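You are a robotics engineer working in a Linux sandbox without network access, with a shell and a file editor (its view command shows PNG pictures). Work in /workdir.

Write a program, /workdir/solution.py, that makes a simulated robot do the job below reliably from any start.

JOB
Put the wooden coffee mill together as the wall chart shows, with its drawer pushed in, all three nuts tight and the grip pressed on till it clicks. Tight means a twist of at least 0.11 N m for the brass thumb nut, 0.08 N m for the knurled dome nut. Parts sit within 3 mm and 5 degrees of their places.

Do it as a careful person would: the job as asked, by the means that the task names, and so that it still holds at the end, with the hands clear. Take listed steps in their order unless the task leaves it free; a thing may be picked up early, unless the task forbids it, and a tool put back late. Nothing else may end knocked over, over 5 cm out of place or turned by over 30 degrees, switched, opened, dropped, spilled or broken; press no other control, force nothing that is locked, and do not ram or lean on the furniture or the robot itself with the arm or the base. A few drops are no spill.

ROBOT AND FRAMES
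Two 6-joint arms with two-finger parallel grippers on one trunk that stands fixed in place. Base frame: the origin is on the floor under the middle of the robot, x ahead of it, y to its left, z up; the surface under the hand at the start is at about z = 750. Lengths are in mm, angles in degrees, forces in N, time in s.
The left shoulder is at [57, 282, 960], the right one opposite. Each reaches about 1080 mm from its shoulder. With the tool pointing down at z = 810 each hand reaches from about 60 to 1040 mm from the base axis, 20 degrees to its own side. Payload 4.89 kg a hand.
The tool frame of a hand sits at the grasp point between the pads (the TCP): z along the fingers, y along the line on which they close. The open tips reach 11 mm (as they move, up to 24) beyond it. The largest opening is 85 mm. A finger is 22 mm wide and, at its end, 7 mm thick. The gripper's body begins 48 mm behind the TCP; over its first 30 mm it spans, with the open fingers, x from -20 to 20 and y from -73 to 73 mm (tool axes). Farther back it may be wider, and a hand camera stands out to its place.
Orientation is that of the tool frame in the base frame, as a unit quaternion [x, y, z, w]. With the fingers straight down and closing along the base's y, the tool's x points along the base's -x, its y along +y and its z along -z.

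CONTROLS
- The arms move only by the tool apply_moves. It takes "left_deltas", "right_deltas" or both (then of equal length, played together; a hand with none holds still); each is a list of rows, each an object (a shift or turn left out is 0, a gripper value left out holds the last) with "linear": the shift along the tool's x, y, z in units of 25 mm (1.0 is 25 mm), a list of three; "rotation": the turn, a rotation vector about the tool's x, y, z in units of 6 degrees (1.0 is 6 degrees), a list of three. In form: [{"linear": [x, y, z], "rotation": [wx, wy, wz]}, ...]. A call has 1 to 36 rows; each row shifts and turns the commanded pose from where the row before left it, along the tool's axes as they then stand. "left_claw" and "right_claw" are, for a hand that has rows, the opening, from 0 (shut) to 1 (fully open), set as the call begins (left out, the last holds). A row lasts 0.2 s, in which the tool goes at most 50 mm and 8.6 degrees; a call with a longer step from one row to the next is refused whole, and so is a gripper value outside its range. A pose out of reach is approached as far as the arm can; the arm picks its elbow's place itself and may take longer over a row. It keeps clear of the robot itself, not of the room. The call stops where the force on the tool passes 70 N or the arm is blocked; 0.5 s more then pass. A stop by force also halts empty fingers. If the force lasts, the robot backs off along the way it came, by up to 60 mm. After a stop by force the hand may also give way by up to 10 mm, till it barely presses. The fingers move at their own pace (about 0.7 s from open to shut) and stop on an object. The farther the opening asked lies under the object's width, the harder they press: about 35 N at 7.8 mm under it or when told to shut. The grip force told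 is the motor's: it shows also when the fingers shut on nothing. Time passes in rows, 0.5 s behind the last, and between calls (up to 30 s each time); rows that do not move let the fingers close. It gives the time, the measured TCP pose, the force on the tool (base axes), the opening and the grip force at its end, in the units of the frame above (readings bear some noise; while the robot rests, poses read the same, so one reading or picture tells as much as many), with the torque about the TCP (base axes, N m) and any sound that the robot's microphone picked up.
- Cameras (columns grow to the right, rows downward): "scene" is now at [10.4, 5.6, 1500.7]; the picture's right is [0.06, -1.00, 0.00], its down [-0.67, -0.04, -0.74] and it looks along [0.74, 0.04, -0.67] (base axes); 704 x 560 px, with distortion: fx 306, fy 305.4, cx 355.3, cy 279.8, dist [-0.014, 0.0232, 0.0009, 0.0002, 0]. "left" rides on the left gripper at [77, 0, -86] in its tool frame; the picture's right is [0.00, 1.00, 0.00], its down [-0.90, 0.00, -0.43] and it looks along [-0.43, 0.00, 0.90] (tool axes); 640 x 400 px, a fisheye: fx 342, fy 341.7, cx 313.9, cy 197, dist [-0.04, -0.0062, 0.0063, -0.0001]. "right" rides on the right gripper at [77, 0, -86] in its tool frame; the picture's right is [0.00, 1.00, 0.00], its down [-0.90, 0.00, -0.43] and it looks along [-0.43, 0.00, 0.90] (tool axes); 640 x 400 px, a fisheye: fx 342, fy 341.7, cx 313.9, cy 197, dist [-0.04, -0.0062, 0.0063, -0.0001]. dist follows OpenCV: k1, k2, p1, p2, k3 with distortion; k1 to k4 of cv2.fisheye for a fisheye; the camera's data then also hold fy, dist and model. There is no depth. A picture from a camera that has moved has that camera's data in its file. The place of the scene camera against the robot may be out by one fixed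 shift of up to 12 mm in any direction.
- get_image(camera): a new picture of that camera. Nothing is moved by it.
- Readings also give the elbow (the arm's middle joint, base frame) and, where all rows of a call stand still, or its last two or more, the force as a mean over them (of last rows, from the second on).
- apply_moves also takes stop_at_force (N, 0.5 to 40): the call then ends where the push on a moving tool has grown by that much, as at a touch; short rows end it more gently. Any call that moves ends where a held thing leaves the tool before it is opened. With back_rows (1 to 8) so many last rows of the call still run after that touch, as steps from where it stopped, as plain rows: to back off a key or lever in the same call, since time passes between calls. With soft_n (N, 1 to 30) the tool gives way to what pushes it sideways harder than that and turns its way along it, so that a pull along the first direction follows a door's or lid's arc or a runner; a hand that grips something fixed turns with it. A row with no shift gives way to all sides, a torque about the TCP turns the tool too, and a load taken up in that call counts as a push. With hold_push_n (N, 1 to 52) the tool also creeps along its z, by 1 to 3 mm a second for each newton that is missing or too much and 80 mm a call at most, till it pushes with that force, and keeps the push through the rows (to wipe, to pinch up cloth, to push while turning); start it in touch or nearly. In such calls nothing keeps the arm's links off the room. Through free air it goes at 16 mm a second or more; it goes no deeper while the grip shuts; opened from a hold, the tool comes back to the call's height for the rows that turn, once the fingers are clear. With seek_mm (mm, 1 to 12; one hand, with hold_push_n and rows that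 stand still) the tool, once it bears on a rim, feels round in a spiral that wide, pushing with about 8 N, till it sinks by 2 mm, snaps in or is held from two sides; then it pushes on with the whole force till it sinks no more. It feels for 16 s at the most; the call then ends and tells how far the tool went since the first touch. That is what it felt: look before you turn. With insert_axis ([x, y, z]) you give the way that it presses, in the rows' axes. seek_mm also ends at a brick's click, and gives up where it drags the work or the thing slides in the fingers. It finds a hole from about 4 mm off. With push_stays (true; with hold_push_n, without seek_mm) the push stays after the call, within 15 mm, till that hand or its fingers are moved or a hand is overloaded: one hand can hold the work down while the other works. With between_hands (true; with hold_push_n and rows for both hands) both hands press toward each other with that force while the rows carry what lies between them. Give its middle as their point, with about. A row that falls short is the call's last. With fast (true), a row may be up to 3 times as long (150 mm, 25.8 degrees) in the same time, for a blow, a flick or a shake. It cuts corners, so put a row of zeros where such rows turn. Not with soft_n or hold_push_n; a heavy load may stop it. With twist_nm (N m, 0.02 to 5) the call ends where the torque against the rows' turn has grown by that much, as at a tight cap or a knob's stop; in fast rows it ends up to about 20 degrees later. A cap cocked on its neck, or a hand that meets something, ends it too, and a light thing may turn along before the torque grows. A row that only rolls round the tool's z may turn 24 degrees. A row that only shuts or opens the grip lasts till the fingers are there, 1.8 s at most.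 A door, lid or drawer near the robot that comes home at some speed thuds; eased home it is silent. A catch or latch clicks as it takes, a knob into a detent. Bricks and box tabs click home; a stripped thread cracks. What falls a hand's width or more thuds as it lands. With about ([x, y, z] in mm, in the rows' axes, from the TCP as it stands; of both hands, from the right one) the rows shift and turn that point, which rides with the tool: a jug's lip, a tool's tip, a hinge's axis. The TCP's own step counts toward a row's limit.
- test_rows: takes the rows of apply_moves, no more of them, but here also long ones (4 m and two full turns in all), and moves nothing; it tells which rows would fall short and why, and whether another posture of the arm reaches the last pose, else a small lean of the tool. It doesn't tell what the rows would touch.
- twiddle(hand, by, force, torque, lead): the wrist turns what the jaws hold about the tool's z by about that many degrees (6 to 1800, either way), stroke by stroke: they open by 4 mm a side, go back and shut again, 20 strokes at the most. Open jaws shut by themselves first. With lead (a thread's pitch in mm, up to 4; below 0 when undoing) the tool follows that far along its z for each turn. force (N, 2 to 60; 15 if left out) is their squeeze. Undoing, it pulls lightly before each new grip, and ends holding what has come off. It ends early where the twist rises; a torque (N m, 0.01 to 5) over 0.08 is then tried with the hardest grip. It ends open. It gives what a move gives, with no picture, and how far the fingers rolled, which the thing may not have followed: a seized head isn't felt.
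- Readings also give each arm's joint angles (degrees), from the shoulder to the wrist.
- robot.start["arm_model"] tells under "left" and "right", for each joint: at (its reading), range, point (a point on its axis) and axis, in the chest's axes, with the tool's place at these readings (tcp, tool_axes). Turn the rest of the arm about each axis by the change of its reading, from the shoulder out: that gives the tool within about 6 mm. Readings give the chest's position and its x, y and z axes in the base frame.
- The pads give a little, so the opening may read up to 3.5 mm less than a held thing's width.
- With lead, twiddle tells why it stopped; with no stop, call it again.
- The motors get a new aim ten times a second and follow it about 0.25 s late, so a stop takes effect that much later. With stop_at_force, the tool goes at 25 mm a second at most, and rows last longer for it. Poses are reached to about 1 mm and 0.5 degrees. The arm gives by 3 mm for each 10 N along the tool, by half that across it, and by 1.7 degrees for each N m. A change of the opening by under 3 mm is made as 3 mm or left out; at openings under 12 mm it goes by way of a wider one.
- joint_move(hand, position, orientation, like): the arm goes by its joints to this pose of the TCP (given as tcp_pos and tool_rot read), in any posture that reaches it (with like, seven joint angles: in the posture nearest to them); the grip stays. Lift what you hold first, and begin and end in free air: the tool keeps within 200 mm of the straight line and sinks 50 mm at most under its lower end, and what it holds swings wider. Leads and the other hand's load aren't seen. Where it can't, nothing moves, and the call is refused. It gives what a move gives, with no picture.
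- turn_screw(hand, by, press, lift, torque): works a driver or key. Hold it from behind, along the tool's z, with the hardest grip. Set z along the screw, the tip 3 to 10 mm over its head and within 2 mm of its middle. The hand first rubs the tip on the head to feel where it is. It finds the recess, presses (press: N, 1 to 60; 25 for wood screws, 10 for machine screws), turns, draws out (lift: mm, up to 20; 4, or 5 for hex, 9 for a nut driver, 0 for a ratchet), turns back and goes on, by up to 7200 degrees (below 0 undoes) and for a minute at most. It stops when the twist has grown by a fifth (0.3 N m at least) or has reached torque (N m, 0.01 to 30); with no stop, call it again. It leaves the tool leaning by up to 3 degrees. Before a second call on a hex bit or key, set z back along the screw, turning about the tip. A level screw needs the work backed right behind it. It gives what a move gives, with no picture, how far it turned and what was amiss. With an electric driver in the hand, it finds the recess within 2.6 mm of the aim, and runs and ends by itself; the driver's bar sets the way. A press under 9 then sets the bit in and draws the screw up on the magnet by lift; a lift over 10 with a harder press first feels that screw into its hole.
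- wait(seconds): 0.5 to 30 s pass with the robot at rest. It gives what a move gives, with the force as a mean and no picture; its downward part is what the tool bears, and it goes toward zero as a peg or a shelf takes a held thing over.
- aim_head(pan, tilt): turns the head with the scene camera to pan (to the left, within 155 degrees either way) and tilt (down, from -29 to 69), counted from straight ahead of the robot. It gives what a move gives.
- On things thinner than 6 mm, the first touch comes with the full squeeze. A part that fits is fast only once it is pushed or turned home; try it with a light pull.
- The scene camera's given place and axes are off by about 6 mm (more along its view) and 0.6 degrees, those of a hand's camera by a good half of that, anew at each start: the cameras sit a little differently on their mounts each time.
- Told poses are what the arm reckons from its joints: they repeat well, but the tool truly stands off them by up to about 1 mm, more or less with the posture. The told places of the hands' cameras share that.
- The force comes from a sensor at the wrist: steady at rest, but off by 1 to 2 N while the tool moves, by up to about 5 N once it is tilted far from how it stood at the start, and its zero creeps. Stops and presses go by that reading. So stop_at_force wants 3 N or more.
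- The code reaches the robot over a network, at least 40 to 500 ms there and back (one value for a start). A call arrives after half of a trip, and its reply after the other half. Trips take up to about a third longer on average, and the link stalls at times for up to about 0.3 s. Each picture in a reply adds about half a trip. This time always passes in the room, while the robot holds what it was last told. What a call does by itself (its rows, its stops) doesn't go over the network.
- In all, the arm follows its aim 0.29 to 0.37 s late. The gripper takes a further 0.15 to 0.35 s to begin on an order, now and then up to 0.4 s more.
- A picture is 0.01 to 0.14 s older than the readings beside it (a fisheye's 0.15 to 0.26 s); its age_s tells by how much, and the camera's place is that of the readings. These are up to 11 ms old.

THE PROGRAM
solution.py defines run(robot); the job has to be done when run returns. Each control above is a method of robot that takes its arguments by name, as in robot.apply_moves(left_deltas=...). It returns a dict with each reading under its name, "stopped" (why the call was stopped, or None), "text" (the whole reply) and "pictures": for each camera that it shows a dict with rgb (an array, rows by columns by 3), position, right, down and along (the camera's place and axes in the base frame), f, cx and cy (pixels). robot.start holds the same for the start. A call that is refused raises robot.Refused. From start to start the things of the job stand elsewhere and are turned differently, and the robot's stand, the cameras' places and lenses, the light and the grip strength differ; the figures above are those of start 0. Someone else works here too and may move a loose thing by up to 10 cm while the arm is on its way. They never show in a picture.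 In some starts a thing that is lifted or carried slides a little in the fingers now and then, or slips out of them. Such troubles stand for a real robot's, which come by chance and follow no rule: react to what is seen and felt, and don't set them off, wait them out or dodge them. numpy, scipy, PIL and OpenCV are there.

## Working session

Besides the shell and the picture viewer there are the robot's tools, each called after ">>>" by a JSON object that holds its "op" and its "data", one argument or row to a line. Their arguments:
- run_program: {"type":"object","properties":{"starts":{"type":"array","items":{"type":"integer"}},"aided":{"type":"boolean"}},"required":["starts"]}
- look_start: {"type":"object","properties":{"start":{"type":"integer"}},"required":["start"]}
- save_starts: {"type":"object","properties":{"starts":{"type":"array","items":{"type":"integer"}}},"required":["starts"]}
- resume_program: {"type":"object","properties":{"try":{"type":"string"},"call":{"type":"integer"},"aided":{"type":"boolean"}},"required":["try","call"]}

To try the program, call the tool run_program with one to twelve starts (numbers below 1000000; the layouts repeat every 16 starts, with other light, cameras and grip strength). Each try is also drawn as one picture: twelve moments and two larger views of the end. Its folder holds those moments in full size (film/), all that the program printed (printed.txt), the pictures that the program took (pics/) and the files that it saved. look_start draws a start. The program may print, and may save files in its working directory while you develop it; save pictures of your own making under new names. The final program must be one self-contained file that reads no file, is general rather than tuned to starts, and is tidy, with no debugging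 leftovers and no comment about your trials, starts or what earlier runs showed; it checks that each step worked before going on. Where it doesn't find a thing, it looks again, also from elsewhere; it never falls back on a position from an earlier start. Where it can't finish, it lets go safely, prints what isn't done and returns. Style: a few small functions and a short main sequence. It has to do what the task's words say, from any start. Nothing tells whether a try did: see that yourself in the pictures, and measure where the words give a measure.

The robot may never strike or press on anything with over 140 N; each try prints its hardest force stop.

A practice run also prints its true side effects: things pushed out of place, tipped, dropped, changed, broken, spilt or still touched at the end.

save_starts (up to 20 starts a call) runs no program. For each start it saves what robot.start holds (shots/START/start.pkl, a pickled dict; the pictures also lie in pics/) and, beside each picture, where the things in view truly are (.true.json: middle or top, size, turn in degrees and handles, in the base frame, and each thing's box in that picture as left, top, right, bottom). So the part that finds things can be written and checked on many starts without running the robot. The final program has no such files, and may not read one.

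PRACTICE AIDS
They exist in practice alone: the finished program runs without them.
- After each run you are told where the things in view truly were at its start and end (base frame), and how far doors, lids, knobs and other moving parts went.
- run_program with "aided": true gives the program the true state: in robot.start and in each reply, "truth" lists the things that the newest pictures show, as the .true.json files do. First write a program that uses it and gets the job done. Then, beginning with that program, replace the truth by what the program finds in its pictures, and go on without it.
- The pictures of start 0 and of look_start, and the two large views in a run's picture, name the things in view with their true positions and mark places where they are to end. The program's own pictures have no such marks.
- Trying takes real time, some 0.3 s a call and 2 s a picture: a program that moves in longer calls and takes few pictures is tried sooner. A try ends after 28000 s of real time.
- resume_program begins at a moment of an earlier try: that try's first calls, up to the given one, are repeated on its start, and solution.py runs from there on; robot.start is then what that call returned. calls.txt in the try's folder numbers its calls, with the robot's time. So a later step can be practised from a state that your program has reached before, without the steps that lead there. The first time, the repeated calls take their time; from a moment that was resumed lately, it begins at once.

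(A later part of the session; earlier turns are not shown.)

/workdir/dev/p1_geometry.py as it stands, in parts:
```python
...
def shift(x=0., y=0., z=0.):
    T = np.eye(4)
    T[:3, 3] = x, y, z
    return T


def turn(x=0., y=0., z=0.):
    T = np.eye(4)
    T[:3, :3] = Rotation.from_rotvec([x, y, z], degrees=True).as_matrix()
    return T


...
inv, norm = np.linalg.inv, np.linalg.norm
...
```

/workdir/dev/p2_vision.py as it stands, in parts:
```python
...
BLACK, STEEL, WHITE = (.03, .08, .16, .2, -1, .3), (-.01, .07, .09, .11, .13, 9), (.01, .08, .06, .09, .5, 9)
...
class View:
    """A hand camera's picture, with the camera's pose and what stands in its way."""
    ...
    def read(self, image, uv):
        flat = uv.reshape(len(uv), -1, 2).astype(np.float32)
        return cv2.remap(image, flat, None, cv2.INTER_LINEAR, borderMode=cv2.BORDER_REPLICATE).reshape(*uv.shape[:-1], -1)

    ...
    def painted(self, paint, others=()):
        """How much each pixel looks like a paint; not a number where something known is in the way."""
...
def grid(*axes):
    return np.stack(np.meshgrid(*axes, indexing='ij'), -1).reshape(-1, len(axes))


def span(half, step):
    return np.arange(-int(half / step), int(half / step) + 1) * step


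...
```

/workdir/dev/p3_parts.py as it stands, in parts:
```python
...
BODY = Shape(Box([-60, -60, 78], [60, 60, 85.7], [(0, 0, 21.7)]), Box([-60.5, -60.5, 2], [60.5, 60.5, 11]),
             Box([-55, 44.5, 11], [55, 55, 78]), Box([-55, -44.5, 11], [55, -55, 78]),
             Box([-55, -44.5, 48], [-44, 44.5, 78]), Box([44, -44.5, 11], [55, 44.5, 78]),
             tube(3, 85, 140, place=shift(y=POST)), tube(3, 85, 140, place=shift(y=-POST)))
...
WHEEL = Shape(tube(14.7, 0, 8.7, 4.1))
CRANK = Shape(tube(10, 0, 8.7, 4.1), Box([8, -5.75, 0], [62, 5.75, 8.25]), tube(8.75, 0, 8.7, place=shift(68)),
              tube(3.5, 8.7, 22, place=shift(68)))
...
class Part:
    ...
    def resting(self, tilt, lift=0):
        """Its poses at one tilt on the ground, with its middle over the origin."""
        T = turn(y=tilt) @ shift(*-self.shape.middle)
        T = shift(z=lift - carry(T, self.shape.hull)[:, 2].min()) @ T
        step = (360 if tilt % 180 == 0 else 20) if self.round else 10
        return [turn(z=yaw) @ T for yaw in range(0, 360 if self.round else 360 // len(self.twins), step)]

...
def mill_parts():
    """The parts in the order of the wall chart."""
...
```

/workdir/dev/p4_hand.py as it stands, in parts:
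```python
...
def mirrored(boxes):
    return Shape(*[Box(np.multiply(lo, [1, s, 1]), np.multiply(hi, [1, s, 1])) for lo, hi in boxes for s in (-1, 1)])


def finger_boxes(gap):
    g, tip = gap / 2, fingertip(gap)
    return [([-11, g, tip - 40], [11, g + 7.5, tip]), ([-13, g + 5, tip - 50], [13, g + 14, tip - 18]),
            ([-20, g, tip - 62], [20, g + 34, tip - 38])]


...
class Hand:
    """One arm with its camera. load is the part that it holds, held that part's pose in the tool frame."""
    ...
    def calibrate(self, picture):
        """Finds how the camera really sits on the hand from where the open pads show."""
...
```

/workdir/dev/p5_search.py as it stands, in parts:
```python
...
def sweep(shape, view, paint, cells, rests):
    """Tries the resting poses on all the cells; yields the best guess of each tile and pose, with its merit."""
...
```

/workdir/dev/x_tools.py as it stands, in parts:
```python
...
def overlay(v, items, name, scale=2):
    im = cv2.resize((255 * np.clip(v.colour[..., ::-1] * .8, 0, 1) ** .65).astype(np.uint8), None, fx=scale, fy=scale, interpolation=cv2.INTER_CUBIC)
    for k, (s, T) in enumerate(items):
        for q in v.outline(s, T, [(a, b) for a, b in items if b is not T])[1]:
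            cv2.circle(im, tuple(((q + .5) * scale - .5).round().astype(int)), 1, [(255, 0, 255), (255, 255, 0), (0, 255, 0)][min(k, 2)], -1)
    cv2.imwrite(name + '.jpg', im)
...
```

```bash
cd /workdir/runs; cut -c1-230 019_start35/log.txt | head -120
```

```text
#6 t8   find_mill True [0.63, 0.63, 0.63] [790.7  68.8 750. ][ 0.   0.  -0.1] ERR [ 0.7 -1.2  1. ] (true z750.0 yaw -90.0 tilt 0)
#23 t51   find_mill True [0.53, 0.53, 0.53] [791.1  70.1 750. ][ 0.   0.  -0.1] ERR [1.1 0.1 1. ] (true z750.0 yaw -90.0 tilt 0)
#23 t51   find hopper True need 0.4 [0.58, 0.58, 0.58, 0.58] [887.7 -63.5 754. ][0. 0. 0.] ERR [ 0.9 -0.5  0. ] (true z754.0 yaw -90.0 tilt 0)
#23 t51   find grip True need 0.4 [0.77, 0.77, 0.77, 0.76] [669.5  23.1 763.7][-55.3  80.7  52.3] ERR [ 1.4  0.4 -0.3] (true z750.0 yaw 68.0 tilt 91)
#23 t51   find drawer True need 0.4 [0.49, 0.49, 0.33, 0.33] [783.7 279.8 754. ][0.  0.  0.1] ERR [-2.5 -1.1  0.2] (true z754.0 yaw -90.0 tilt 0)
#23 t51   find bridge True need 0.4 [0.53, 0.53, 0.52, 0.52] [792.7 186.6 761. ][ 0.   0.  -0.2] ERR [-1.3 -0.4  0. ] (true z761.0 yaw 0.0 tilt 0)
#23 t51   find left thumb nut True need 0.4 [0.63, 0.61, 0.61, 0.61] [729.3 232.3 754. ][0. 0. 0.] ERR [-1.7 -0.7  0. ] (true z754.0 yaw 140.0 tilt 0)
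#23 t51   find right thumb nut True need 0.4 [0.57, 0.57, 0.0] [723.1 308.  754. ][0. 0. 0.] ERR [-0.9 -1.   0. ] (true z754.0 yaw -90.0 tilt 0)
#23 t51   find spacer True need 0.4 [0.64, 0.64, 0.63, 0.63] [771.7 -99.5 754. ][0. 0. 0.] ERR [ 0.8 -0.5  0. ] (true z754.0 yaw -90.0 tilt 0)
#23 t51   find crank True need 0.4 [0.64, 0.63, 0.63, 0.54] [815.3 -39.4 754. ][ -0.   -0.  -90.3] ERR [1.2 0.2 0. ] (true z754.0 yaw -90.0 tilt 0)
#23 t51   find grinding ring True need 0.4 [0.54, 0.54, 0.54, 0.54] [ 900.1 -161.5  754. ][0. 0. 0.] ERR [ 1.2 -0.5  0.5] (true z754.0 yaw -90.0 tilt 0)
#23 t51   find setting wheel True need 0.4 [0.77, 0.76, 0.76, 0.76] [766.  -45.5 754. ][0. 0. 0.] ERR [ 1.  -0.5  0.4] (true z754.0 yaw -90.0 tilt 0)
#23 t51   find spindle True need 0.4 [0.46, 0.46, 0.25, 0.2] [ 828.4 -165.9  754. ][0. 0. 0.] ERR [ 1.5 -0.9  0.5] (true z754.0 yaw -90.0 tilt 0)
#23 t51   find dome nut True need 0.4 [0.55, 0.53, 0.35, 0.33] [ 765.  -159.3  754. ][0. 0. 0.] ERR [ 0.1 -0.3  0. ] (true z754.0 yaw -90.0 tilt 0)
#23 t51   plan grip right 6.8 [673.  32. 777.] y69 t42 tips [ 3.1  0.  25.2]
#27 t88   find grip True need 0.25 [0.72, 0.72, 0.55, 0.54] [668.3  24.3 763.9][-53.7  79.9  52. ] ERR [0.6 1.6 0.3] (true z750.0 yaw 68.0 tilt 91)
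#27 t88   plan grip right 5.7 [672.  32. 777.] y68 t43 tips [ 3.1  0.  25.2]
#35 t103   load grip True [0.78, 0.78] shift [-0.1 -0.2 -0.7] turn [ 0.  -1.5  0. ] gap 26.9 ERR [0.8 1.1 0.6] (true z764.0 yaw -155.0 tilt 89)
#36 t107     apply_moves {'stop_at_force': 4} [ 599.5 -172.6  777.4] F [-1.3  0.1  1.4] | stopped in row 7 (right hand): touch
#38 t110 STEP draw_mill_out body wall 234
#43 t118   mill True 0.59 moved [-1.7  0.1] [789.4  70.2 750. ][ 0.   0.  -0.2] ERR [-0.6  0.2  1. ] (true z750.0 yaw -90.0 tilt 0)
#52 t135   mill True 0.57 moved [0.5 1. ] [684.1  70.7 750. ][0.  0.  0.4] ERR [0.1 0.7 1. ] (true z750.0 yaw -90.0 tilt 0)
#52 t135 STEP slide_drawer_in drawer wall 267
#57 t145   mill True 0.63 moved [-1. -1.] [683.1  69.6 750. ][0. 0. 0.] ERR [-0.9 -0.4  1. ] (true z750.0 yaw -90.0 tilt 0)
#57 t145   plan drawer left 3.0 [804. 240. 798.] y0 t15 tips [ 26.8 -40.   20.7]
#61 t152   find drawer True need 0.25 [0.46, 0.45, 0.0] [785.3 279.9 754. ][ 0.   0.  -0.1] ERR [-1.  -1.1  0.2] (true z754.0 yaw -90.0 tilt 0)
#61 t152   plan drawer left 3.0 [806. 240. 798.] y-0 t15 tips [ 26.8 -40.   20.7]
#65 t162     apply_moves {} [805.7 239.7 817.4] F [-0.2 -0.6 -1. ] | stopped in row 3 (left hand): the held thing left the tool
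#65 t162 MISHAP the drawer slipped out of the fingers | last fit 0.60
#69 t167   find drawer True need 0.4 [0.51, 0.35, 0.22, 0.22] [782.3 280.6 754. ][ 0.   0.  -0.6] ERR [-2.9 -0.7  0.2] (true z754.0 yaw -91.0 tilt 0)
#72 t177   mill True 0.64 moved [ 0.3 -0.1] [683.4  69.5 750. ][0.  0.  0.5] ERR [-0.6 -0.5  1. ] (true z750.0 yaw -90.0 tilt 0)
#72 t177   plan drawer left 3.1 [802. 240. 799.] y-1 t15 tips [ 26.4 -40.   21.8]
#76 t184   find drawer True need 0.25 [0.49, 0.48, 0.0] [784.4 280.2 754. ][ 0.   0.  -0.7] ERR [-0.9 -1.2  0.2] (true z754.0 yaw -91.0 tilt 0)
#76 t184   plan drawer left 3.1 [804. 240. 799.] y-1 t15 tips [ 26.4 -40.   21.8]
#84 t201   load drawer True [0.6, 0.64] shift [-0.3  0.2  1.4] turn [0.2 0.1 0. ] gap 4.8 ERR [-0.  -0.7 -0.7] (true z761.0 yaw -89.0 tilt 0)
#92 t216   mill True 0.57 moved [-1.1 -0.4] [682.2  69.1 750. ][0. 0. 1.] ERR [-1.8 -0.9  1. ] (true z750.0 yaw -90.0 tilt 0)
#95 t226     apply_moves {'stop_at_force': 4} [581.   67.9 797.6] F [-2.2 -0.4 -0.6] | stopped in row 19 (left hand): touch
#100 t233   mill True 0.60 moved [0.8 0.2] [683.1  69.4 750. ][0.  0.  0.6] ERR [-0.9 -0.6  1. ] (true z750.0 yaw -90.0 tilt 0)
#100 t233 STEP stack spindle wall 400
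#100 t233   plan spindle right 1.2 [ 828. -166.  838.] y45 t0 tips [ 0.   0.  59.3]
#105 t244   find spindle True need 0.25 [0.44, 0.44, 0.0] [ 827.1 -164.8  754. ][0. 0. 0.] ERR [0.1 0.2 0.5] (true z754.0 yaw -90.0 tilt 0)
#105 t244   plan spindle right 1.2 [ 827. -165.  838.] y45 t0 tips [ 0.   0.  59.3]
#112 t261   load spindle True [0.71, 0.7] shift [-0.2  0.1  0.2] turn [ 0.2  0.8 -0. ] gap 11.5 ERR [ 0.3  1.2 -0.1] (true z902.0 yaw -90.0 tilt 0)
#112 t261   mill True 0.79 moved [2.  1.1] [685.   70.5 750. ][0.  0.  0.4] ERR [1.  0.5 1. ] (true z750.0 yaw -90.0 tilt 0)
#114 t264   load spindle True [0.73, 0.7] shift [-0.2 -0.1  0.3] turn [ 0.1  0.1 -0. ] gap 11.5 ERR [ 1.1  0.4 -0.5] (true z845.0 yaw -90.0 tilt 1)
#114 t264   mill True 0.69 moved [-0.7 -0.1] [684.3  70.4 750. ][0.  0.  0.1] ERR [0.3 0.4 1. ] (true z750.0 yaw -90.0 tilt 0)
#116 t270     apply_moves {'stop_at_force': 5} [683.9  69.9 887. ] F [-0.5 -0.4  0.9] | stopped in row 10 (right hand): touch
#116 t270   lower True [684.  70. 887.] y45 t1 off [ 0.3  0.3 -0.4] F [-0.5 -0.4  0.9]
#119 t275   mill True 0.75 moved [ 0.4 -0.2] [684.7  70.2 750. ][0.  0.  0.3] ERR [0.7 0.2 1. ] (true z750.0 yaw -90.0 tilt 0)
#119 t275   seated spindle 0.67 [-0.5  0.3  0.9][ 0.3 -0.2  0. ] ERR [0.8 0.2 0.5] (true z804.0 yaw -89.0 tilt 0)
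#119 t275 STEP stack grinding ring wall 470
#119 t275   plan grinding ring right 9.0 [ 895. -167.  787.] y45 t25 tips [ 0.6  0.6 14.7]
#122 t283   find grinding ring True need 0.25 [0.49, 0.49, 0.49, 0.0] [ 899.5 -160.2  754. ][0. 0. 0.] ERR [0.6 0.8 0.5] (true z754.0 yaw -90.0 tilt 0)
#122 t283   plan grinding ring right 9.0 [ 894. -166.  787.] y45 t25 tips [ 0.6  0.6 14.7]
#129 t298   load grinding ring True [0.7, 0.71] shift [ 0.2 -0.2  0.4] turn [ 0.   0.8 -0. ] gap 52.1 ERR [ 0.3  1.6 -0.4] (true z936.0 yaw -60.0 tilt 0)
#129 t298   mill True 0.68 moved [0.1 0.2] [684.8  70.4 750. ][ 0.   0.  -0.1] ERR [0.8 0.4 1. ] (true z750.0 yaw -90.0 tilt 0)
#131 t307     apply_moves {'stop_at_force': 5} [682.9  63.3 859.1] F [-1.6 -0.5  0.2] | stopped in row 27 (right hand): touch
#131 t307   lower True [683.  63. 858.] y75 t26 off [0.1 0.5 1.5] F [-1.6 -0.5  0.2]
#134 t312   mill True 0.67 moved [-0.6 -0.7] [684.2  69.7 750. ][ 0.   0.  -0.1] ERR [ 0.2 -0.3  1. ] (true z750.0 yaw -90.0 tilt 0)
#134 t312   seated grinding ring 0.78 [ 0.3  0.  -0.9][-0.2  0.3  0. ] ERR [-0.7 -0.3  0.5] (true z824.0 yaw -60.0 tilt 0)
#134 t312 STEP stack hopper wall 536
#134 t312   plan hopper right 3.4 [885. -65. 796.] y30 t15 tips [ 0.7  0.4 29.2]
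#137 t318   find hopper True need 0.25 [0.54, 0.54, 0.0] [887.2 -62.8 754. ][0. 0. 0.] ERR [0.4 0.2 0. ] (true z754.0 yaw -90.0 tilt 0)
#137 t318   plan hopper right 3.3 [885. -64. 796.] y30 t15 tips [ 0.7  0.4 29.2]
#144 t332   load hopper True [0.6, 0.64] shift [ 0.6 -0.1  1.4] turn [-0.  -0.2  0. ] gap 79.9 ERR [ 0.8  0.8 -0.1] (true z933.0 yaw -73.0 tilt 0)
#144 t332   mill True 0.76 moved [0.6 0.8] [684.8  70.5 750. ][0.  0.  0.7] ERR [0.8 0.5 1. ] (true z750.0 yaw -90.0 tilt 0)
#146 t342     apply_moves {'stop_at_force': 5} [682.5  68.7 879.5] F [-0.4 -0.5  1. ] | stopped in row 24 (right hand): touch
#146 t342   lower True [683.  69. 880.] y45 t15 off [-1.  -0.5 -0.3] F [-0.4 -0.5  1. ]
#149 t346   mill True 0.81 moved [-0.2 -0.3] [684.6  70.2 750. ][0.  0.  0.6] ERR [0.6 0.2 1. ] (true z750.0 yaw -90.0 tilt 0)
#149 t346   seated hopper 0.70 [-1.1 -1.2  0.3][-2.4  1.2 -0. ] ERR [ 1.7  0.2 -0. ] (true z836.0 yaw -72.0 tilt 0)
#149 t346 STEP stack bridge wall 603
#149 t346   plan bridge left 6.1 [793. 187. 787.] y-0 t0 tips [ 0. -0.  2.]
#153 t355   find bridge True need 0.25 [0.57, 0.57, 0.51, 0.5] [798.1 186.9 754. ][ 0.   0.  -0.4] ERR [ 4.1 -0.1 -7. ] (true z761.0 yaw 0.0 tilt 0)
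#153 t355   plan bridge left 6.0 [798. 187. 780.] y-0 t0 tips [0. 0. 2.]
#160 t370   load bridge False [0.49, 0.73] shift [ 4.2 -0.  -5. ] turn [ 0.  -0.7 -0.2] gap 22.1 ERR [-1.   0.4 -1.7] (true z941.0 yaw -89.0 tilt 0)
#160 t370   mill True 0.70 moved [-1.4  0.9] [683.2  71.2 750. ][0.  0.  0.2] ERR [-0.8  1.2  1. ] (true z750.0 yaw -90.0 tilt 0)
#162 t372   load bridge True [0.73, 0.7] shift [-0.3 -0.   0.2] turn [ 0.   0.1 -0. ] gap 22.1 ERR [ 0.2 -1.  -1.5] (true z939.0 yaw -89.0 tilt 1)
#162 t372   mill True 0.73 moved [ 0.7 -0.2] [683.9  71.  750. ][0.  0.  0.7] ERR [-0.1  1.   1. ] (true z750.0 yaw -90.0 tilt 0)
#164 t378     apply_moves {'stop_at_force': 5} [683.9  65.7 909.2] F [ 0.2 -1.4 -2.4] | stopped in row 12 (left hand): touch
#165 t387     apply_moves {'hold_push_n': 12, 'seek_mm': 3} [685.4  63.8 892.8] F [-5.5 -0.9 -1.7] | the left tool went since the first touch: [0.9, -1.8, -0.3] / stopped in row 1 (left hand): it sank and bears again, or is held f
#166 t389   lower True [684.  66. 895.] y-89 t-0 off [ 1.5 -2.4 -2.2] F [-6.9 -0.8  0.4]
#169 t393   mill True 0.69 moved [ 0.3 -0.4] [684.3  70.5 750. ][0.  0.  0.5] ERR [0.3 0.5 1. ] (true z750.0 yaw -89.0 tilt 0)
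#169 t393   seated bridge 0.77 [0.8 0.6 0.2][-0.2  0.8  0.3] ERR [-0.7  1.5 -0. ] (true z874.0 yaw -89.0 tilt 0)
#169 t393 STEP screw_thumb_nut_on left thumb nut wall 712
#169 t393   plan left thumb nut left 2.6 [729. 232. 783.] y0 t0 tips [0.  0.  5.1]
#172 t400   find left thumb nut True need 0.25 [0.7, 0.7, 0.47, 0.0] [730.4 232.5 754. ][0. 0. 0.] ERR [-0.6 -0.5  0. ] (true z754.0 yaw 140.0 tilt 0)
#172 t400   plan left thumb nut left 2.3 [730. 233. 783.] y0 t0 tips [0.  0.  5.1]
#179 t414   load left thumb nut True [0.7, 0.74] shift [ 0.2 -0.1  0.3] turn [0.  1.5 0. ] gap 20.9 ERR [-1.1  0.4 -0.1] (true z934.0 yaw 96.0 tilt 1)
#179 t414   mill True 0.60 moved [-0.8  0.2] [683.5  70.7 750. ][0.  0.  0.8] ERR [-0.5  0.7  1. ] (true z750.0 yaw -89.0 tilt 0)
#181 t417   load left thumb nut True [0.7, 0.7] shift [0.1 0.1 0.1] turn [-0.   0.9  0. ] gap 20.9 ERR [-0.6 -0.3 -0.4] (true z900.0 yaw 96.0 tilt 1)
#181 t417   mill True 0.61 moved [ 0.5 -0.9] [683.9  69.8 750. ][0.  0.  0.9] ERR [-0.1 -0.2  1. ] (true z750.0 yaw -89.0 tilt 0)
#183 t421     apply_moves {'stop_at_force': 5} [682.6 120.  916.7] F [ 0.1 -0.2  0.6] | stopped in row 4 (left hand): touch
#183 t421   lower True [682. 120. 911.] y-44 t2 off [ 0.6 -0.1  5.5] F [ 0.1 -0.2  0.6]
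#188 t428   mill True 0.63 moved [-0.4  0.1] [683.5  69.9 750. ][0.  0.  1.2] ERR [-0.5 -0.1  1. ] (true z750.0 yaw -89.0 tilt 0)
#191 t498     twiddle {'hand': 'left', 'by': 1800, 'lead': 1.0, 'torque': 0.15} [684.  118.5 914.1] F [ 0.4 -0.4 -0.4] | fingers rolled: 1070.0 / strokes: 7
#192 t500     apply_moves {} [684.2 117.7 914. ] F [ 0.5  0.  -0.4] | left hand out of reach, approached as far as the arm can: row 2 (row 2: joint 6 at its end (1 is at the shoulder); short by 1.0 mm and 18.0 degrees)
#193 t501     apply_moves {} [684.2 117.8 914. ] F [ 0.4  0.1 -0.4] | left hand out of reach, approached as far as the arm can: row 1 (row 1: joint 6 at its end (1 is at the shoulder); short by 1.0 mm and 7.0 degrees)
#194 t563     twiddle {'hand': 'left', 'by': 1800, 'lead': 1.0, 'torque': 0.15} [684.  119.1 911.2] F [ 0.1 -0.4 -0.3] | fingers rolled: 880.0 / strokes: 6
#197 t608     twiddle {'hand': 'left', 'by': 1800, 'lead': 1.0, 'torque': 0.15} [683.8 118.8 912.9] F [ 0.4 -0.5 -0.5] | fingers rolled: 319.0 / strokes: 5 / stopped: the twist at the wrist rose to the torque asked for
#198 t610     apply_moves {} [683.7 117.7 913. ] F [-0.2 -0.3 -0.3] | left hand out of reach, approached as far as the arm can: row 2 (row 2: joint 6 at its end (1 is at the shoulder); short by 1.0 mm and 7.0 degrees)
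#200 t612   mill True 0.68 moved [ 2.  -0.2] [685.5  69.7 750. ][0.  0.  0.4] ERR [ 1.5 -0.3  1. ] (true z750.0 yaw -89.0 tilt 0)
#200 t612   seated left thumb nut 0.83 [ 0.1 -0.3  0. ][ 0.4 -1.4  0. ] ERR [ 1.1 -0.3 -0. ] (true z882.0 yaw -45.0 tilt 0)
#200 t612 STEP screw_thumb_nut_on right thumb nut wall 1163
#200 t612   plan right thumb nut left 7.9 [723. 308. 788.] y-90 t0 tips [-0.  -0.   9.9]
#202 t617     apply_moves {'left_claw': 0.3482352941176471} [683.4 117.9 958.7] F [-0.1 -0.1 -0.9] | left hand out of reach, approached as far as the arm can: row 1 (row 1: joint 6 at its end (1 is at the shoulder); short by 6.0 m
#202 t617 MISHAP the left hand did not get to its place | last fit 0.83
#205 t622     apply_moves {'left_claw': 1.0} [683.5 117.  959.3] F [ 0.1  0.1 -0.8] | left hand out of reach, approached as far as the arm can: row 1 (row 1: joint 6 at its end (1 is at the shoulder); short by 9.0 mm and 7.0 degre
#205 t622 MISHAP the left hand did not get to its place | last fit 0.83
#206 t623     apply_moves {'left_claw': 1.0} [683.5 117.  959.3] F [-0.1 -0.1 -0.7] | left hand out of reach, approached as far as the arm can: row 1 (row 1: joint 6 at its end (1 is at the shoulder); short by 9.0 mm and 7.0 degre
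#206 t623 MISHAP the left hand did not get to its place | last fit 0.83
#207 t624     apply_moves {'left_claw': 1.0} [682.5 117.1 959.3] F [ 0.3 -0.2 -0.4] | left hand out of reach, approached as far as the arm can: row 1 (row 1: joint 6 at its end (1 is at the shoulder); short by 9.0 mm and 7.0 degre
#207 t624 MISHAP the left hand did not get to its place | last fit 0.83
#208 t625     apply_moves {'left_claw': 1.0} [682.5 117.  959.2] F [ 0.  -0.2 -0.7] | left hand out of reach, approached as far as the arm can: row 1 (row 1: joint 6 at its end (1 is at the shoulder); short by 9.0 mm and 7.0 degre
#208 t625 MISHAP the left hand did not get to its place | last fit 0.83
#209 t627     apply_moves {'left_claw': 1.0} [682.2 115.8 959.2] F [ 0.1 -0.1 -0.4] | left hand out of reach, approached as far as the arm can: row 1 (row 1: joint 6 at its end (1 is at the shoulder); short by 9.0 mm and 7.0 degre
#209 t627 MISHAP the left hand did not get to its place | last fit 0.83
#209 t627 MISHAP giving up on the right thumb nut | last fit 0.83
#210 t628     apply_moves {'left_claw': 1.0} [681.5 115.7 959.2] F [ 0.2 -0.2 -0.1] | left hand out of reach, approached as far as the arm can: row 1 (row 1: joint 6 at its end (1 is at the shoulder); short by 7.0 mm and 7.0 degre
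#210 t628 MISHAP the left hand did not get to its place | last fit 0.83
#210 t628 END wall 1184
```

```bash
cd /workdir/runs; cut -c1-210 019_start32/log.txt | sed -n '15,200p' | grep -v "plan\|need 0.4 \[0.[5-9]" | head -95
```

```text
#23 t46 STEP draw_mill_out body wall 174
#29 t85   mill True 0.59 moved [-1.9 -2. ] [790.1 119.6 750. ][0.  0.  0.1] ERR [ 0.1 -0.4  1. ] (true z750.0 yaw -90.0 tilt 0)
#38 t100   mill True 0.65 moved [-0.5  0.1] [684.4 121.4 750. ][0.  0.  0.5] ERR [-0.6 -0.6  1. ] (true z750.0 yaw -90.0 tilt 0)
#38 t100 STEP slide_drawer_in drawer wall 224
#43 t108   mill True 0.60 moved [-1.3  0.2] [683.1 121.6 750. ][ 0.   0.  -0.4] ERR [-1.9 -0.4  1. ] (true z750.0 yaw -90.0 tilt 0)
#47 t114   find drawer True need 0.25 [0.44, 0.43, 0.0] [784.3 330.  754. ][0.  0.  0.1] ERR [-1.9 -0.9  0.2] (true z754.0 yaw -90.0 tilt 0)
#55 t128   load drawer True [0.66, 0.67] shift [-0.8 -0.2  1.7] turn [ 0.  -0.2 -0. ] gap 4.8 ERR [-0.5 -0.5 -1.1] (true z761.0 yaw -90.0 tilt 0)
#57 t132     apply_moves {'stop_at_force': 4} [559.8  83.  808.3] F [ 0.1  0.2 -1. ] | stopped in row 8 (left hand): touch
#58 t134 MISHAP the drawer caught on the mill | last fit 0.67
#62 t139   load drawer True [0.62, 0.61] shift [-0.2  0.   0.2] turn [ 0.1  0.6 -0. ] gap 4.8 ERR [-0.1 -1.1 -1.6] (true z765.0 yaw -139.0 tilt 1)
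#63 t142     apply_moves {'stop_at_force': 4} [564.9 343.3 794.1] F [0.7 0.7 0.8] | stopped in row 7 (left hand): touch
#68 t148   find drawer True need 0.4 [0.42, 0.42, 0.28, 0.23] [581.6 385.5 750. ][  0.    0.  -49.8] ERR [-1.3  0.5  0.2] (true z750.0 yaw -140.0 tilt 0)
#71 t157   mill True 0.64 moved [1.4 0.7] [684.5 122.3 750. ][ 0.   0.  -1.1] ERR [-2.5  0.3  1. ] (true z750.0 yaw -91.0 tilt 0)
#75 t163   find drawer True need 0.25 [0.37, 0.37, 0.36, 0.0] [583.  384.7 750. ][  0.    0.  -50.2] ERR [-0.1 -0.5  0.2] (true z750.0 yaw -140.0 tilt 0)
#83 t178   load drawer True [0.64, 0.63] shift [0.1 0.4 1. ] turn [ 0.1 -0.   0.1] gap 4.8 ERR [ 0.1 -0.6 -1.7] (true z762.0 yaw -91.0 tilt 0)
#85 t182     apply_moves {'stop_at_force': 4} [560.6  84.7 807.7] F [ 0.2  0.4 -1.5] | stopped in row 8 (left hand): touch
#86 t183 MISHAP the drawer caught on the mill | last fit 0.63
#90 t189   load drawer True [0.61, 0.6] shift [-0.  -0.   0.2] turn [ 0.1  0.4 -0. ] gap 4.8 ERR [-0.  -0.3 -1.7] (true z766.0 yaw -140.0 tilt 0)
#91 t192     apply_moves {'stop_at_force': 4} [564.7 342.9 794.6] F [0.1 0.8 0.7] | stopped in row 7 (left hand): touch
#96 t198   find drawer False need 0.4 [0.4, 0.26, 0.23, 0.21] [581.3 384.8 750. ][  0.    0.  -49.6] ERR [-1.5 -0.2  0.2] (true z750.0 yaw -140.0 tilt 0)
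#98 t204   find drawer True need 0.4 [0.4, 0.4, 0.4, 0.25] [581.3 384.8 750. ][  0.    0.  -49.6] ERR [-1.5 -0.1  0.2] (true z750.0 yaw -140.0 tilt 0)
#101 t219   mill True 0.68 moved [1.5 0. ] [686.  122.3 750. ][ 0.   0.  -2.1] ERR [-1.   0.3  1. ] (true z750.0 yaw -92.0 tilt 0)
#105 t225   find drawer True need 0.25 [0.38, 0.38, 0.38, 0.0] [582.  384.4 750. ][  0.    0.  -49.8] ERR [-0.8 -0.7  0.2] (true z750.0 yaw -140.0 tilt 0)
#113 t240   load drawer True [0.65, 0.67] shift [-0.2  0.   1.1] turn [ 0.  -0.2 -0. ] gap 4.8 ERR [-0.8 -0.1 -0.5] (true z761.0 yaw -92.0 tilt 1)
#121 t253   mill True 0.67 moved [-1.1  0. ] [684.9 122.4 750. ][ 0.  0. -2.] ERR [-2.1  0.4  1. ] (true z750.0 yaw -92.0 tilt 0)
#124 t261     apply_moves {'stop_at_force': 4} [584.  126.  796.9] F [-1.   0.8  0. ] | stopped in row 19 (left hand): touch
#129 t267   mill True 0.63 moved [ 0.4 -0.2] [685.3 122.2 750. ][ 0.  0. -2.] ERR [-2.7  0.2  1. ] (true z750.0 yaw -92.0 tilt 0)
#129 t267 STEP stack spindle wall 481
#134 t277   find spindle True need 0.25 [0.44, 0.43, 0.0] [ 829.1 -113.7  754. ][0. 0. 0.] ERR [2.1 1.3 0.5] (true z754.0 yaw -90.0 tilt 0)
#141 t291   load spindle True [0.7, 0.69] shift [0.1 0.2 0.5] turn [ 0.1  1.2 -0. ] gap 11.7 ERR [ 1.2  1.5 -0.6] (true z902.0 yaw -92.0 tilt 0)
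#141 t291   mill True 0.82 moved [3.7 1.8] [688.9 124.  750. ][ 0.   0.  -1.5] ERR [0.9 2.  1. ] (true z750.0 yaw -92.0 tilt 0)
#143 t293   load spindle True [0.74, 0.71] shift [-0.3 -0.   0.3] turn [-0.   0.2  0. ] gap 11.7 ERR [ 1.7  2.4 -0.4] (true z845.0 yaw -92.0 tilt 1)
#143 t293   mill True 0.71 moved [ 0.2 -0.5] [689.1 123.5 750. ][ 0.   0.  -1.7] ERR [1.1 1.5 1. ] (true z750.0 yaw -92.0 tilt 0)
#145 t298     apply_moves {'stop_at_force': 5} [689.  123.7 887.2] F [-0.3  0.3 -0.2] | stopped in row 10 (right hand): touch
#145 t298   lower True [689. 123. 888.] y44 t2 off [ 0.   0.3 -0.5] F [-0.3  0.3 -0.2]
#148 t303   mill True 0.80 moved [0.4 0.7] [689.5 124.2 750. ][ 0.   0.  -1.5] ERR [1.5 2.2 1. ] (true z750.0 yaw -92.0 tilt 0)
#148 t303   seated spindle 0.64 [-0.3  0.3 -0.3][ 0.5 -0.1 -0. ] ERR [1.6 2.2 0.5] (true z804.0 yaw -92.0 tilt 0)
#148 t303 STEP stack grinding ring wall 543
#151 t308   find grinding ring True need 0.25 [0.51, 0.51, 0.51, 0.0] [ 900.8 -109.8  754. ][0. 0. 0.] ERR [2.  1.2 0.5] (true z754.0 yaw -90.0 tilt 0)
#156 t317     apply_moves {} [ 895.3 -114.9  944.6] F [-0.4  0.1 -1. ] | stopped in row 5 (right hand): the held thing left the tool
#156 t317 MISHAP the grinding ring slipped out of the fingers | last fit 0.60
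#163 t331   find grinding ring True need 0.25 [0.52, 0.52, 0.0] [ 891.4 -106.9  754. ][0. 0. 0.] ERR [1.6 1.1 0.5] (true z754.0 yaw -90.0 tilt 0)
#170 t343   load grinding ring True [0.68, 0.68] shift [-0.1 -0.4  0.1] turn [-0.   0.6  0. ] gap 54.0 ERR [1.3 2.1 0.9] (true z935.0 yaw -77.0 tilt 0)
#170 t343   mill True 0.67 moved [-1.2  1.1] [688.4 125.3 750. ][ 0.   0.  -1.6] ERR [0.4 3.3 1. ] (true z750.0 yaw -92.0 tilt 0)
#172 t351     apply_moves {'stop_at_force': 5} [686.7 117.4 866.2] F [-0.5  1.6 -2.6] | stopped in row 26 (right hand): touch
#173 t360     apply_moves {'hold_push_n': 12, 'seek_mm': 3} [686.2 114.9 860.9] F [-1.3  1.3  0.1] | the right tool went since the first touch: [-0.8, -2.2, -4.1] / stopped in row 1 (right hand): it sank and be
#174 t361     apply_moves {'stop_at_force': 5} [686.2 114.9 860.9] F [-0.8  1.1  0.5] | stopped in row 3 (right hand): touch
#175 t366     apply_moves {'hold_push_n': 12, 'seek_mm': 3} [686.1 114.8 860.8] F [ 0.4  1.4 -0.8] | the right tool went since the first touch: [-0.1, -0.1, -0.1] / stopped in row 1 (right hand): it sank and be
#176 t367     apply_moves {'stop_at_force': 5} [686.  114.8 860.7] F [-0.7  0.7  0.2] | stopped in row 3 (right hand): touch
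#176 t367   lower True [686. 117. 856.] y73 t26 off [-0.  -2.5  4.8] F [-0.7  0.7  0.2]
#179 t371   mill True 0.64 moved [ 0.2 -0.1] [688.6 125.2 750. ][ 0.   0.  -1.4] ERR [0.6 3.2 1. ] (true z750.0 yaw -92.0 tilt 0)
#179 t371 MISHAP the grinding ring is not on its seat | last fit 0.72
#183 t378   find grinding ring False need 0.4 [0.16, 0.09, 0.08, 0.03] [751.5  27.7 781.8][-61.3  80.5  55.6] ERR [ 67.3 -83.2 -60.3] (true z822.0 yaw -77.0 tilt 13)
#185 t383   find grinding ring False need 0.4 [0.21, 0.18, 0.17, 0.17] [820.2  22.8 782.2][-66.8  79.7  58.2] ERR [135.1 -87.9 -60.3] (true z822.0 yaw -77.0 tilt 13)
#199 t407   find grinding ring False need 0.25 [0.47, 0.3, 0.3, 0.29] [823.  387.9 776.8][-91.9  49.6  93.9] ERR [130.2 275.7 -64.1] (true z822.0 yaw -77.0 tilt 13)
#199 t407 MISHAP the grinding ring is nowhere to be seen | last fit 0.49
#203 t444   find grinding ring False need 0.4 [0.16, 0.09, 0.09, 0.03] [754.8  28.2 777.3][-59.6  76.6  58.1] ERR [ 70.4 -82.6 -64.1] (true z822.0 yaw -77.0 tilt 13)
#205 t448   find grinding ring False need 0.4 [0.21, 0.18, 0.16, 0.14] [821.   22.6 782.5][-67.2  80.4  57.6] ERR [135.9 -88.2 -60.1] (true z822.0 yaw -77.0 tilt 13)
#220 t472   find grinding ring True need 0.25 [0.34, 0.32, 0.31, 0.29] [1019.5  104.5  777.2][-88.5  53.9  89.1] ERR [327.7  -7.2 -63.8] (true z822.0 yaw -77.0 tilt 13)
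#220 t472 MISHAP there is no way to take the grinding ring | last fit 0.46
#225 t511   find grinding ring False need 0.4 [0.4, 0.32, 0.31, 0.29] [1072.2  168.   777.1][-86.9  56.1  86.7] ERR [380.9  56.6 -64. ] (true z822.0 yaw -77.0 tilt 13)
#242 t541   find grinding ring False need 0.25 [0.3, 0.28, 0.27, 0.27] [736.2  53.8 776.8][ 68.6  68.9 -69.5] ERR [ 49.2 -77.7 -64.2] (true z822.0 yaw -77.0 tilt 13)
#242 t541 MISHAP the grinding ring is nowhere to be seen | last fit 0.52
#247 t580   find grinding ring False need 0.4 [0.37, 0.35, 0.33, 0.3] [1070.   167.1  777.1][-88.9  54.9  88. ] ERR [378.3  55.4 -64.1] (true z822.0 yaw -77.0 tilt 13)
#263 t610   find grinding ring False need 0.25 [0.34, 0.26, 0.25, 0.25] [739.7  54.4 776.7][ 68.4  68.6 -69.8] ERR [ 52.7 -77.1 -64.2] (true z822.0 yaw -77.0 tilt 13)
#263 t610 MISHAP the grinding ring is nowhere to be seen | last fit 0.56
#263 t610 MISHAP giving up on the grinding ring | last fit 0.56
#265 t644 END wall 1293
```

```bash
cd /workdir/runs; cut -c1-210 019_start40/log.txt | head -32; python3 -c "
import pickle
d=pickle.load(open('../shots/0/start.pkl','rb')); print(d['arm_model']['left']['axis'], d['arm_model']['left']['range'])"; grep -h -E "lower|seek|seated|MISHAP|load.*False" 019_start44/log.txt | cut -c1-200 | head -24
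```

```text
#5 t5   find_mill True [0.52, 0.52, 0.52] [850.1  15.  750. ][0. 0. 5.] ERR [-3.9 -1.   1. ] (true z750.0 yaw -85.0 tilt 0)
#22 t40   find_mill True [0.49, 0.48, 0.48] [852.6  15.1 750. ][0.  0.  4.6] ERR [-1.4 -0.9  1. ] (true z750.0 yaw -85.0 tilt 0)
#22 t40   find hopper True need 0.4 [0.46, 0.46, 0.27, 0.26] [ 933.7 -113.4  754. ][0. 0. 0.] ERR [-3.1 -0.4  0. ] (true z754.0 yaw -90.0 tilt 0)
#22 t40   find grip True need 0.4 [0.55, 0.54, 0.54, 0.53] [ 781.3 -207.2  768.1][-85.9  61.   81.4] ERR [-1.1  0.3  0.1] (true z754.0 yaw 108.0 tilt 91)
#22 t40   find drawer True need 0.4 [0.58, 0.39, 0.39, 0.39] [835.5 229.5 754. ][0.  0.  0.2] ERR [-0.7 -1.4  0.2] (true z754.0 yaw -90.0 tilt 0)
#22 t40   find bridge True need 0.4 [0.65, 0.64, 0.64, 0.64] [844.5 135.7 761. ][0.  0.  0.3] ERR [ 0.5 -1.3  0. ] (true z761.0 yaw 0.0 tilt 0)
#22 t40   find left thumb nut True need 0.4 [0.64, 0.64, 0.63, 0.57] [774.3 257.7 754. ][0. 0. 0.] ERR [ 0.3 -1.3  0. ] (true z754.0 yaw -90.0 tilt 0)
#22 t40   find right thumb nut True need 0.4 [0.57, 0.57, 0.57, 0.56] [742.9 131.  750. ][0. 0. 0.] ERR [ 1. -1.  0.] (true z750.0 yaw 61.0 tilt 0)
#22 t40   find spacer True need 0.4 [0.56, 0.56, 0.55, 0.55] [ 819.3 -149.2  754. ][0. 0. 0.] ERR [-1.6 -0.2  0. ] (true z754.0 yaw -90.0 tilt 0)
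#22 t40   find crank True need 0.4 [0.42, 0.42, 0.41, 0.36] [861.  -89.5 754. ][  0.    0.  -89.4] ERR [-2.6  0.1  0. ] (true z754.0 yaw -90.0 tilt 0)
#22 t40   find grinding ring True need 0.4 [0.4, 0.4, 0.4, 0.4] [ 946.5 -210.5  754. ][0. 0. 0.] ERR [-2.4  0.5  0.5] (true z754.0 yaw -90.0 tilt 0)
#22 t40   find setting wheel True need 0.4 [0.47, 0.46, 0.46, 0.46] [920.1  91.7 750. ][0. 0. 0.] ERR [105.1 186.7  -3.6] (true z754.0 yaw -90.0 tilt 0)
#22 t40   find spindle False need 0.4 [0.35, 0.34, 0.25, 0.25] [ 875.6 -215.   754. ][0. 0. 0.] ERR [-1.3 -0.   0.5] (true z754.0 yaw -90.0 tilt 0)
#22 t40   find dome nut True need 0.4 [0.48, 0.4, 0.36, 0.36] [ 813.4 -208.5  754. ][0. 0. 0.] ERR [-1.6  0.5  0. ] (true z754.0 yaw -90.0 tilt 0)
#22 t40   find spindle True need 0.25 [0.35, 0.34, 0.28, 0.27] [ 875.6 -215.   754. ][0. 0. 0.] ERR [-1.3 -0.   0.5] (true z754.0 yaw -90.0 tilt 0)
#22 t40   plan right thumb nut left 4.8 [737. 131. 777.] y0 t0 tips [-6.   0.   2.7]
#28 t79   find right thumb nut True need 0.25 [0.56, 0.56, 0.35, 0.31] [742.5 132.  750. ][0. 0. 0.] ERR [ 0.5 -0.   0. ] (true z750.0 yaw 61.0 tilt 0)
#28 t79   plan right thumb nut left 4.7 [737. 132. 777.] y0 t0 tips [-6.   0.   2.7]
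#36 t91   load right thumb nut True [0.78, 0.77] shift [-0.1 -0.3  0. ] turn [-0.   0.9  0. ] gap 19.6 ERR [-0.1 -0.6  0.1] (true z765.0 yaw 24.0 tilt 0)
#37 t93     apply_moves {'stop_at_force': 4} [649.  260.9 777.1] F [0.2 0.1 0.9] | stopped in row 7 (left hand): touch
#39 t96   plan setting wheel left inf
#39 t96   plan setting wheel left inf
#39 t96 MISHAP there is no way to take the setting wheel | last fit 0.77
#43 t101   find setting wheel False need 0.4 [0.37, 0.34, 0.26, 0.26] [797.1  71.2 764.8][ 128.1    1.2 -125.3] ERR [-22.2 166.1   6.6] (true z754.0 yaw -90.0 tilt 0)
#45 t105   find setting wheel False need 0.4 [0.5, 0.47, 0.27, 0.27] [810.   98.5 764.4][-67.3  66.8  71.3] ERR [ -5.1 197.9   6.6] (true z754.0 yaw -90.0 tilt 0)
#57 t121   find setting wheel False need 0.25 [0.53, 0.53, 0.53, 0.52] [812.9 -95.4 754. ][0. 0. 0.] ERR [-2.1 -0.4  0.4] (true z754.0 yaw -90.0 tilt 0)
#57 t121 MISHAP the setting wheel is nowhere to be seen | last fit 0.66
#61 t157   find setting wheel False need 0.4 [0.26, 0.26, 0.26, 0.25] [788.8  70.6 764.6][ 1.7 88.6 -1.8] ERR [-21.8 165.4   6.6] (true z754.0 yaw -90.0 tilt 0)
#63 t161   find setting wheel False need 0.4 [0.27, 0.25, 0.23, 0.21] [836.3  98.  764.4][-67.8  66.8  71.3] ERR [ 21.2 197.4   6.6] (true z754.0 yaw -90.0 tilt 0)
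#75 t178   find setting wheel False need 0.25 [0.52, 0.51, 0.51, 0.51] [812.6 -95.7 754. ][0. 0. 0.] ERR [-2.3 -0.7  0.4] (true z754.0 yaw -90.0 tilt 0)
#75 t178 MISHAP the setting wheel is nowhere to be seen | last fit 0.67
#78 t214   find setting wheel False need 0.4 [0.32, 0.29, 0.25, 0.25] [797.   71.5 764.7][-125.9    3.8  125.2] ERR [-22.4 166.8   6.7] (true z754.0 yaw -90.0 tilt 0)
[[0.0, 0.0, -1.0], [0.0225, 0.9997, 0.0], [0.0, 0.0, 0.0], [0.0225, 0.9997, 0.0], [-0.0225, -0.9997, 0.0], [0.9997, -0.0225, 0.0003], [-0.0003, 0.0007, 1.0]] [[-170.0, 170.0], [-95.0, 112.0], [0.0, 0.0], [2.0, 164.0], [-66.0, 273.0], [-170.0, 170.0], [-175.0, 175.0]]
#101 t201   lower True [736.  70. 887.] y43 t1 off [ 0.2  0.3 -0.5] F [-0.5 -0.3  1. ]
#104 t205   seated spindle 0.62 [ 1.2 -0.3  2.1][ 0.1 -1.  -0. ] ERR [0.7 0.4 0.5] (true z804.0 yaw -92.0 tilt 0)
#116 t232   lower True [734.  62. 857.] y73 t26 off [0.3 0.5 2.8] F [-1.2 -0.6  0.3]
#119 t236   seated grinding ring 0.76 [-0.2  0.5 -0.6][ 0.7  1.8 -0. ] ERR [0.7 1.1 0.5] (true z824.0 yaw -61.0 tilt 0)
#131 t261   lower True [734.  67. 876.] y58 t24 off [-0.1 -0.1  0.1] F [-1.5 -0.6  3.9]
#134 t266   seated hopper 0.80 [-0.4 -0.3  1.2][ 0.2 -0.3 -0. ] ERR [ 1.1  1.1 -0. ] (true z836.0 yaw -61.0 tilt 0)
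#147 t291   lower True [736.  68. 900.] y-92 t1 off [ 0.1  0.1 -0.1] F [0.2 0.1 1.2]
#150 t295   seated bridge 0.79 [ 0.1 -0.2 -1.1][ 0.4 -0.8  0.5] ERR [-0.2 -1.4 -0. ] (true z874.0 yaw -92.0 tilt 0)
#164 t318   lower True [742. 112. 911.] y-47 t3 off [-0.2  1.   6.2] F [0.6 0.3 1.1]
#181 t498   seated left thumb nut 0.77 [ 0.3  0.5 -0.3][ 0.3  0.6 -0. ] ERR [-0.6 -1.6 -0. ] (true z882.0 yaw 149.0 tilt 0)
#200 t530   lower True [734.  20. 917.] y-47 t1 off [ 0.2 -0.3  6. ] F [0.2 0.4 0.7]
#217 t700   seated right thumb nut 0.80 [0.4 0.3 1.1][ 1.4 -0.3  0. ] ERR [ 0.3 -0.7 -0. ] (true z882.0 yaw 1.0 tilt 0)
#219 t704 MISHAP the left hand did not get to its place | last fit 0.80
#220 t705 MISHAP the left hand did not get to its place | last fit 0.80
#221 t706 MISHAP the left hand did not get to its place | last fit 0.80
#222 t707 MISHAP the left hand did not get to its place | last fit 0.80
#223 t708 MISHAP the left hand did not get to its place | last fit 0.80
#224 t709 MISHAP the left hand did not get to its place | last fit 0.80
#224 t709 MISHAP giving up on the spacer | last fit 0.80
#225 t710 MISHAP the left hand did not get to its place | last fit 0.80
```

```bash
cd /workdir/dev; ls ../runs/019_start40/pics | head -20 | tr '\n' ' '; cat ../runs/019_start40/pics/000_left.json | tr -d ' \n' | cut -c1-600; echo; cat > off.py <<'E'
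"""Offline helpers: rebuild views of a run."""
import glob, json, sys, time, re
for f in sorted(glob.glob('/workdir/dev/p[1-9]*.py')) + ['/workdir/dev/x_tools.py']: exec(compile(open(f).read(), f, 'exec'))
_s = pickle.load(open('/workdir/shots/0/start.pkl', 'rb'))
def campose(p):
    T = shift(*p['position']); T[:3, :3] = Rotation.from_matrix(np.column_stack([p[k] for k in ('right', 'down', 'along')])).as_matrix(); return T
_T = shift(*_s['left_tcp_pos']); _T[:3, :3] = Rotation.from_quat(_s['left_tool_rot']).as_matrix()
NOMINAL = inv(_T) @ campose(_s['pictures']['left'])
def picture(run, n, side=None):
    f = glob.glob('/workdir/runs/%s/pics/%03d_%s.png' % (run, n, side or '[lr]*'))[0]
    p = json.load(open(f[:-4] + '.json')); p['rgb'] = cv2.imread(f)[..., ::-1].copy(); p['side'] = f.split('_')[-1][:-4]; return p
HANDS = {}
def hand_of(run, side):
    if (run, side) not in HANDS:
        h = Hand.__new__(Hand); p = picture(run, 0, side); h.pose = campose(p) @ inv(NOMINAL); h.calibrate(p); h.side, h.outward, h.load = side, 1 if side == 'left' else -1, None; HANDS[run, side] = h
    return HANDS[run, side]
def view_of(run, n, gap=85):
    p = picture(run, n); h = hand_of(run, p['side']); h.pose = campose(p) @ inv(NOMINAL)
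    v = View(p, h.pose @ h.mount, h.white, [(mirrored(finger_boxes(gap)), h.pose)]); v.tool = h.pose; return v
def numbers(run): return sorted({int(os.path.basename(f)[:3]) for f in glob.glob('/workdir/runs/%s/pics/*_[lr]*.png' % run)} - {0})
E
cat > /tmp/t.py <<'E'
exec(open('/workdir/dev/off.py').read())
run='019_start40'; N=numbers(run); print(N[:10])
V=[view_of(run,n) for n in N[3:7]]
w=mill_parts()[8]
ims=[]
for i,v in enumerate(V):
    overlay(v,[(WHEEL,shift(920.1,91.7,750)),(WHEEL,shift(813,-95,754))],'/tmp/v%d'%i,1); ims.append(cv2.imread('/tmp/v%d.jpg'%i))
cv2.imwrite('/workdir/pics/m.png',np.vstack([np.hstack(ims[:2]),np.hstack(ims[2:])]))
others=[(BODY,shift(852.6,15.1,750)@turn(z=4.6)),(CRANK,shift(861,-89.5,754)@turn(z=-89.4))]
for v in V:
    cells=grid(span(200,2.5),span(290,2.5),[754])+[800,0,0]
    g=sorted(sweep(WHEEL,v,v.painted(STEEL,others),cells,w.resting(0)),key=lambda g:-g[0])
    print([(round(float(m),2),T[:2,3].round().tolist()) for m,T in g[:7]])
E
cd /tmp; python3 t.py
```

```text
000_left.json 000_left.png 000_right.json 000_right.png 000_scene.json 000_scene.png 001_left.json 001_left.png 002_right.json 002_right.png 006_right.json 006_right.png 011_left.json 011_left.png 016_left.json 016_left.png 022_right.json 022_right.png 026_right.json 026_right.png {"position":[564.3,293.4,1155.4],"right":[-0.0,1.0,-0.0012],"down":[0.9027,0.0005,0.4302],"along":[0.4302,-0.0011,-0.9027],"f":342.0,"cx":313.9,"cy":197.0,"fy":341.7,"dist":[-0.04,-0.0062,0.0063,-0.0001],"model":"fisheye","age_s":0.183}

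[1, 2, 6, 11, 16, 22, 26, 34, 44, 53]
[(0.68, [817.0, -95.0]), (0.64, [817.0, -102.0]), (0.57, [872.0, -290.0]), (0.49, [987.0, 188.0]), (0.45, [772.0, -262.0]), (0.44, [915.0, 92.0]), (0.42, [822.0, -230.0])]
[(0.63, [962.0, -242.0]), (0.58, [960.0, -252.0]), (0.54, [815.0, -100.0]), (0.53, [815.0, -102.0]), (0.46, [947.0, -225.0]), (0.45, [917.0, 92.0]), (0.34, [992.0, 190.0])]
[(0.69, [812.0, -98.0]), (0.5, [975.0, -218.0]), (0.45, [775.0, -280.0]), (0.41, [980.0, -95.0]), (0.38, [947.0, -218.0]), (0.36, [817.0, -145.0]), (0.31, [890.0, -222.0])]
[(0.5, [815.0, -98.0]), (0.48, [970.0, -88.0]), (0.43, [950.0, -220.0]), (0.42, [947.0, -218.0]), (0.41, [777.0, -285.0]), (0.37, [950.0, 192.0]), (0.37, [947.0, -252.0])]
```

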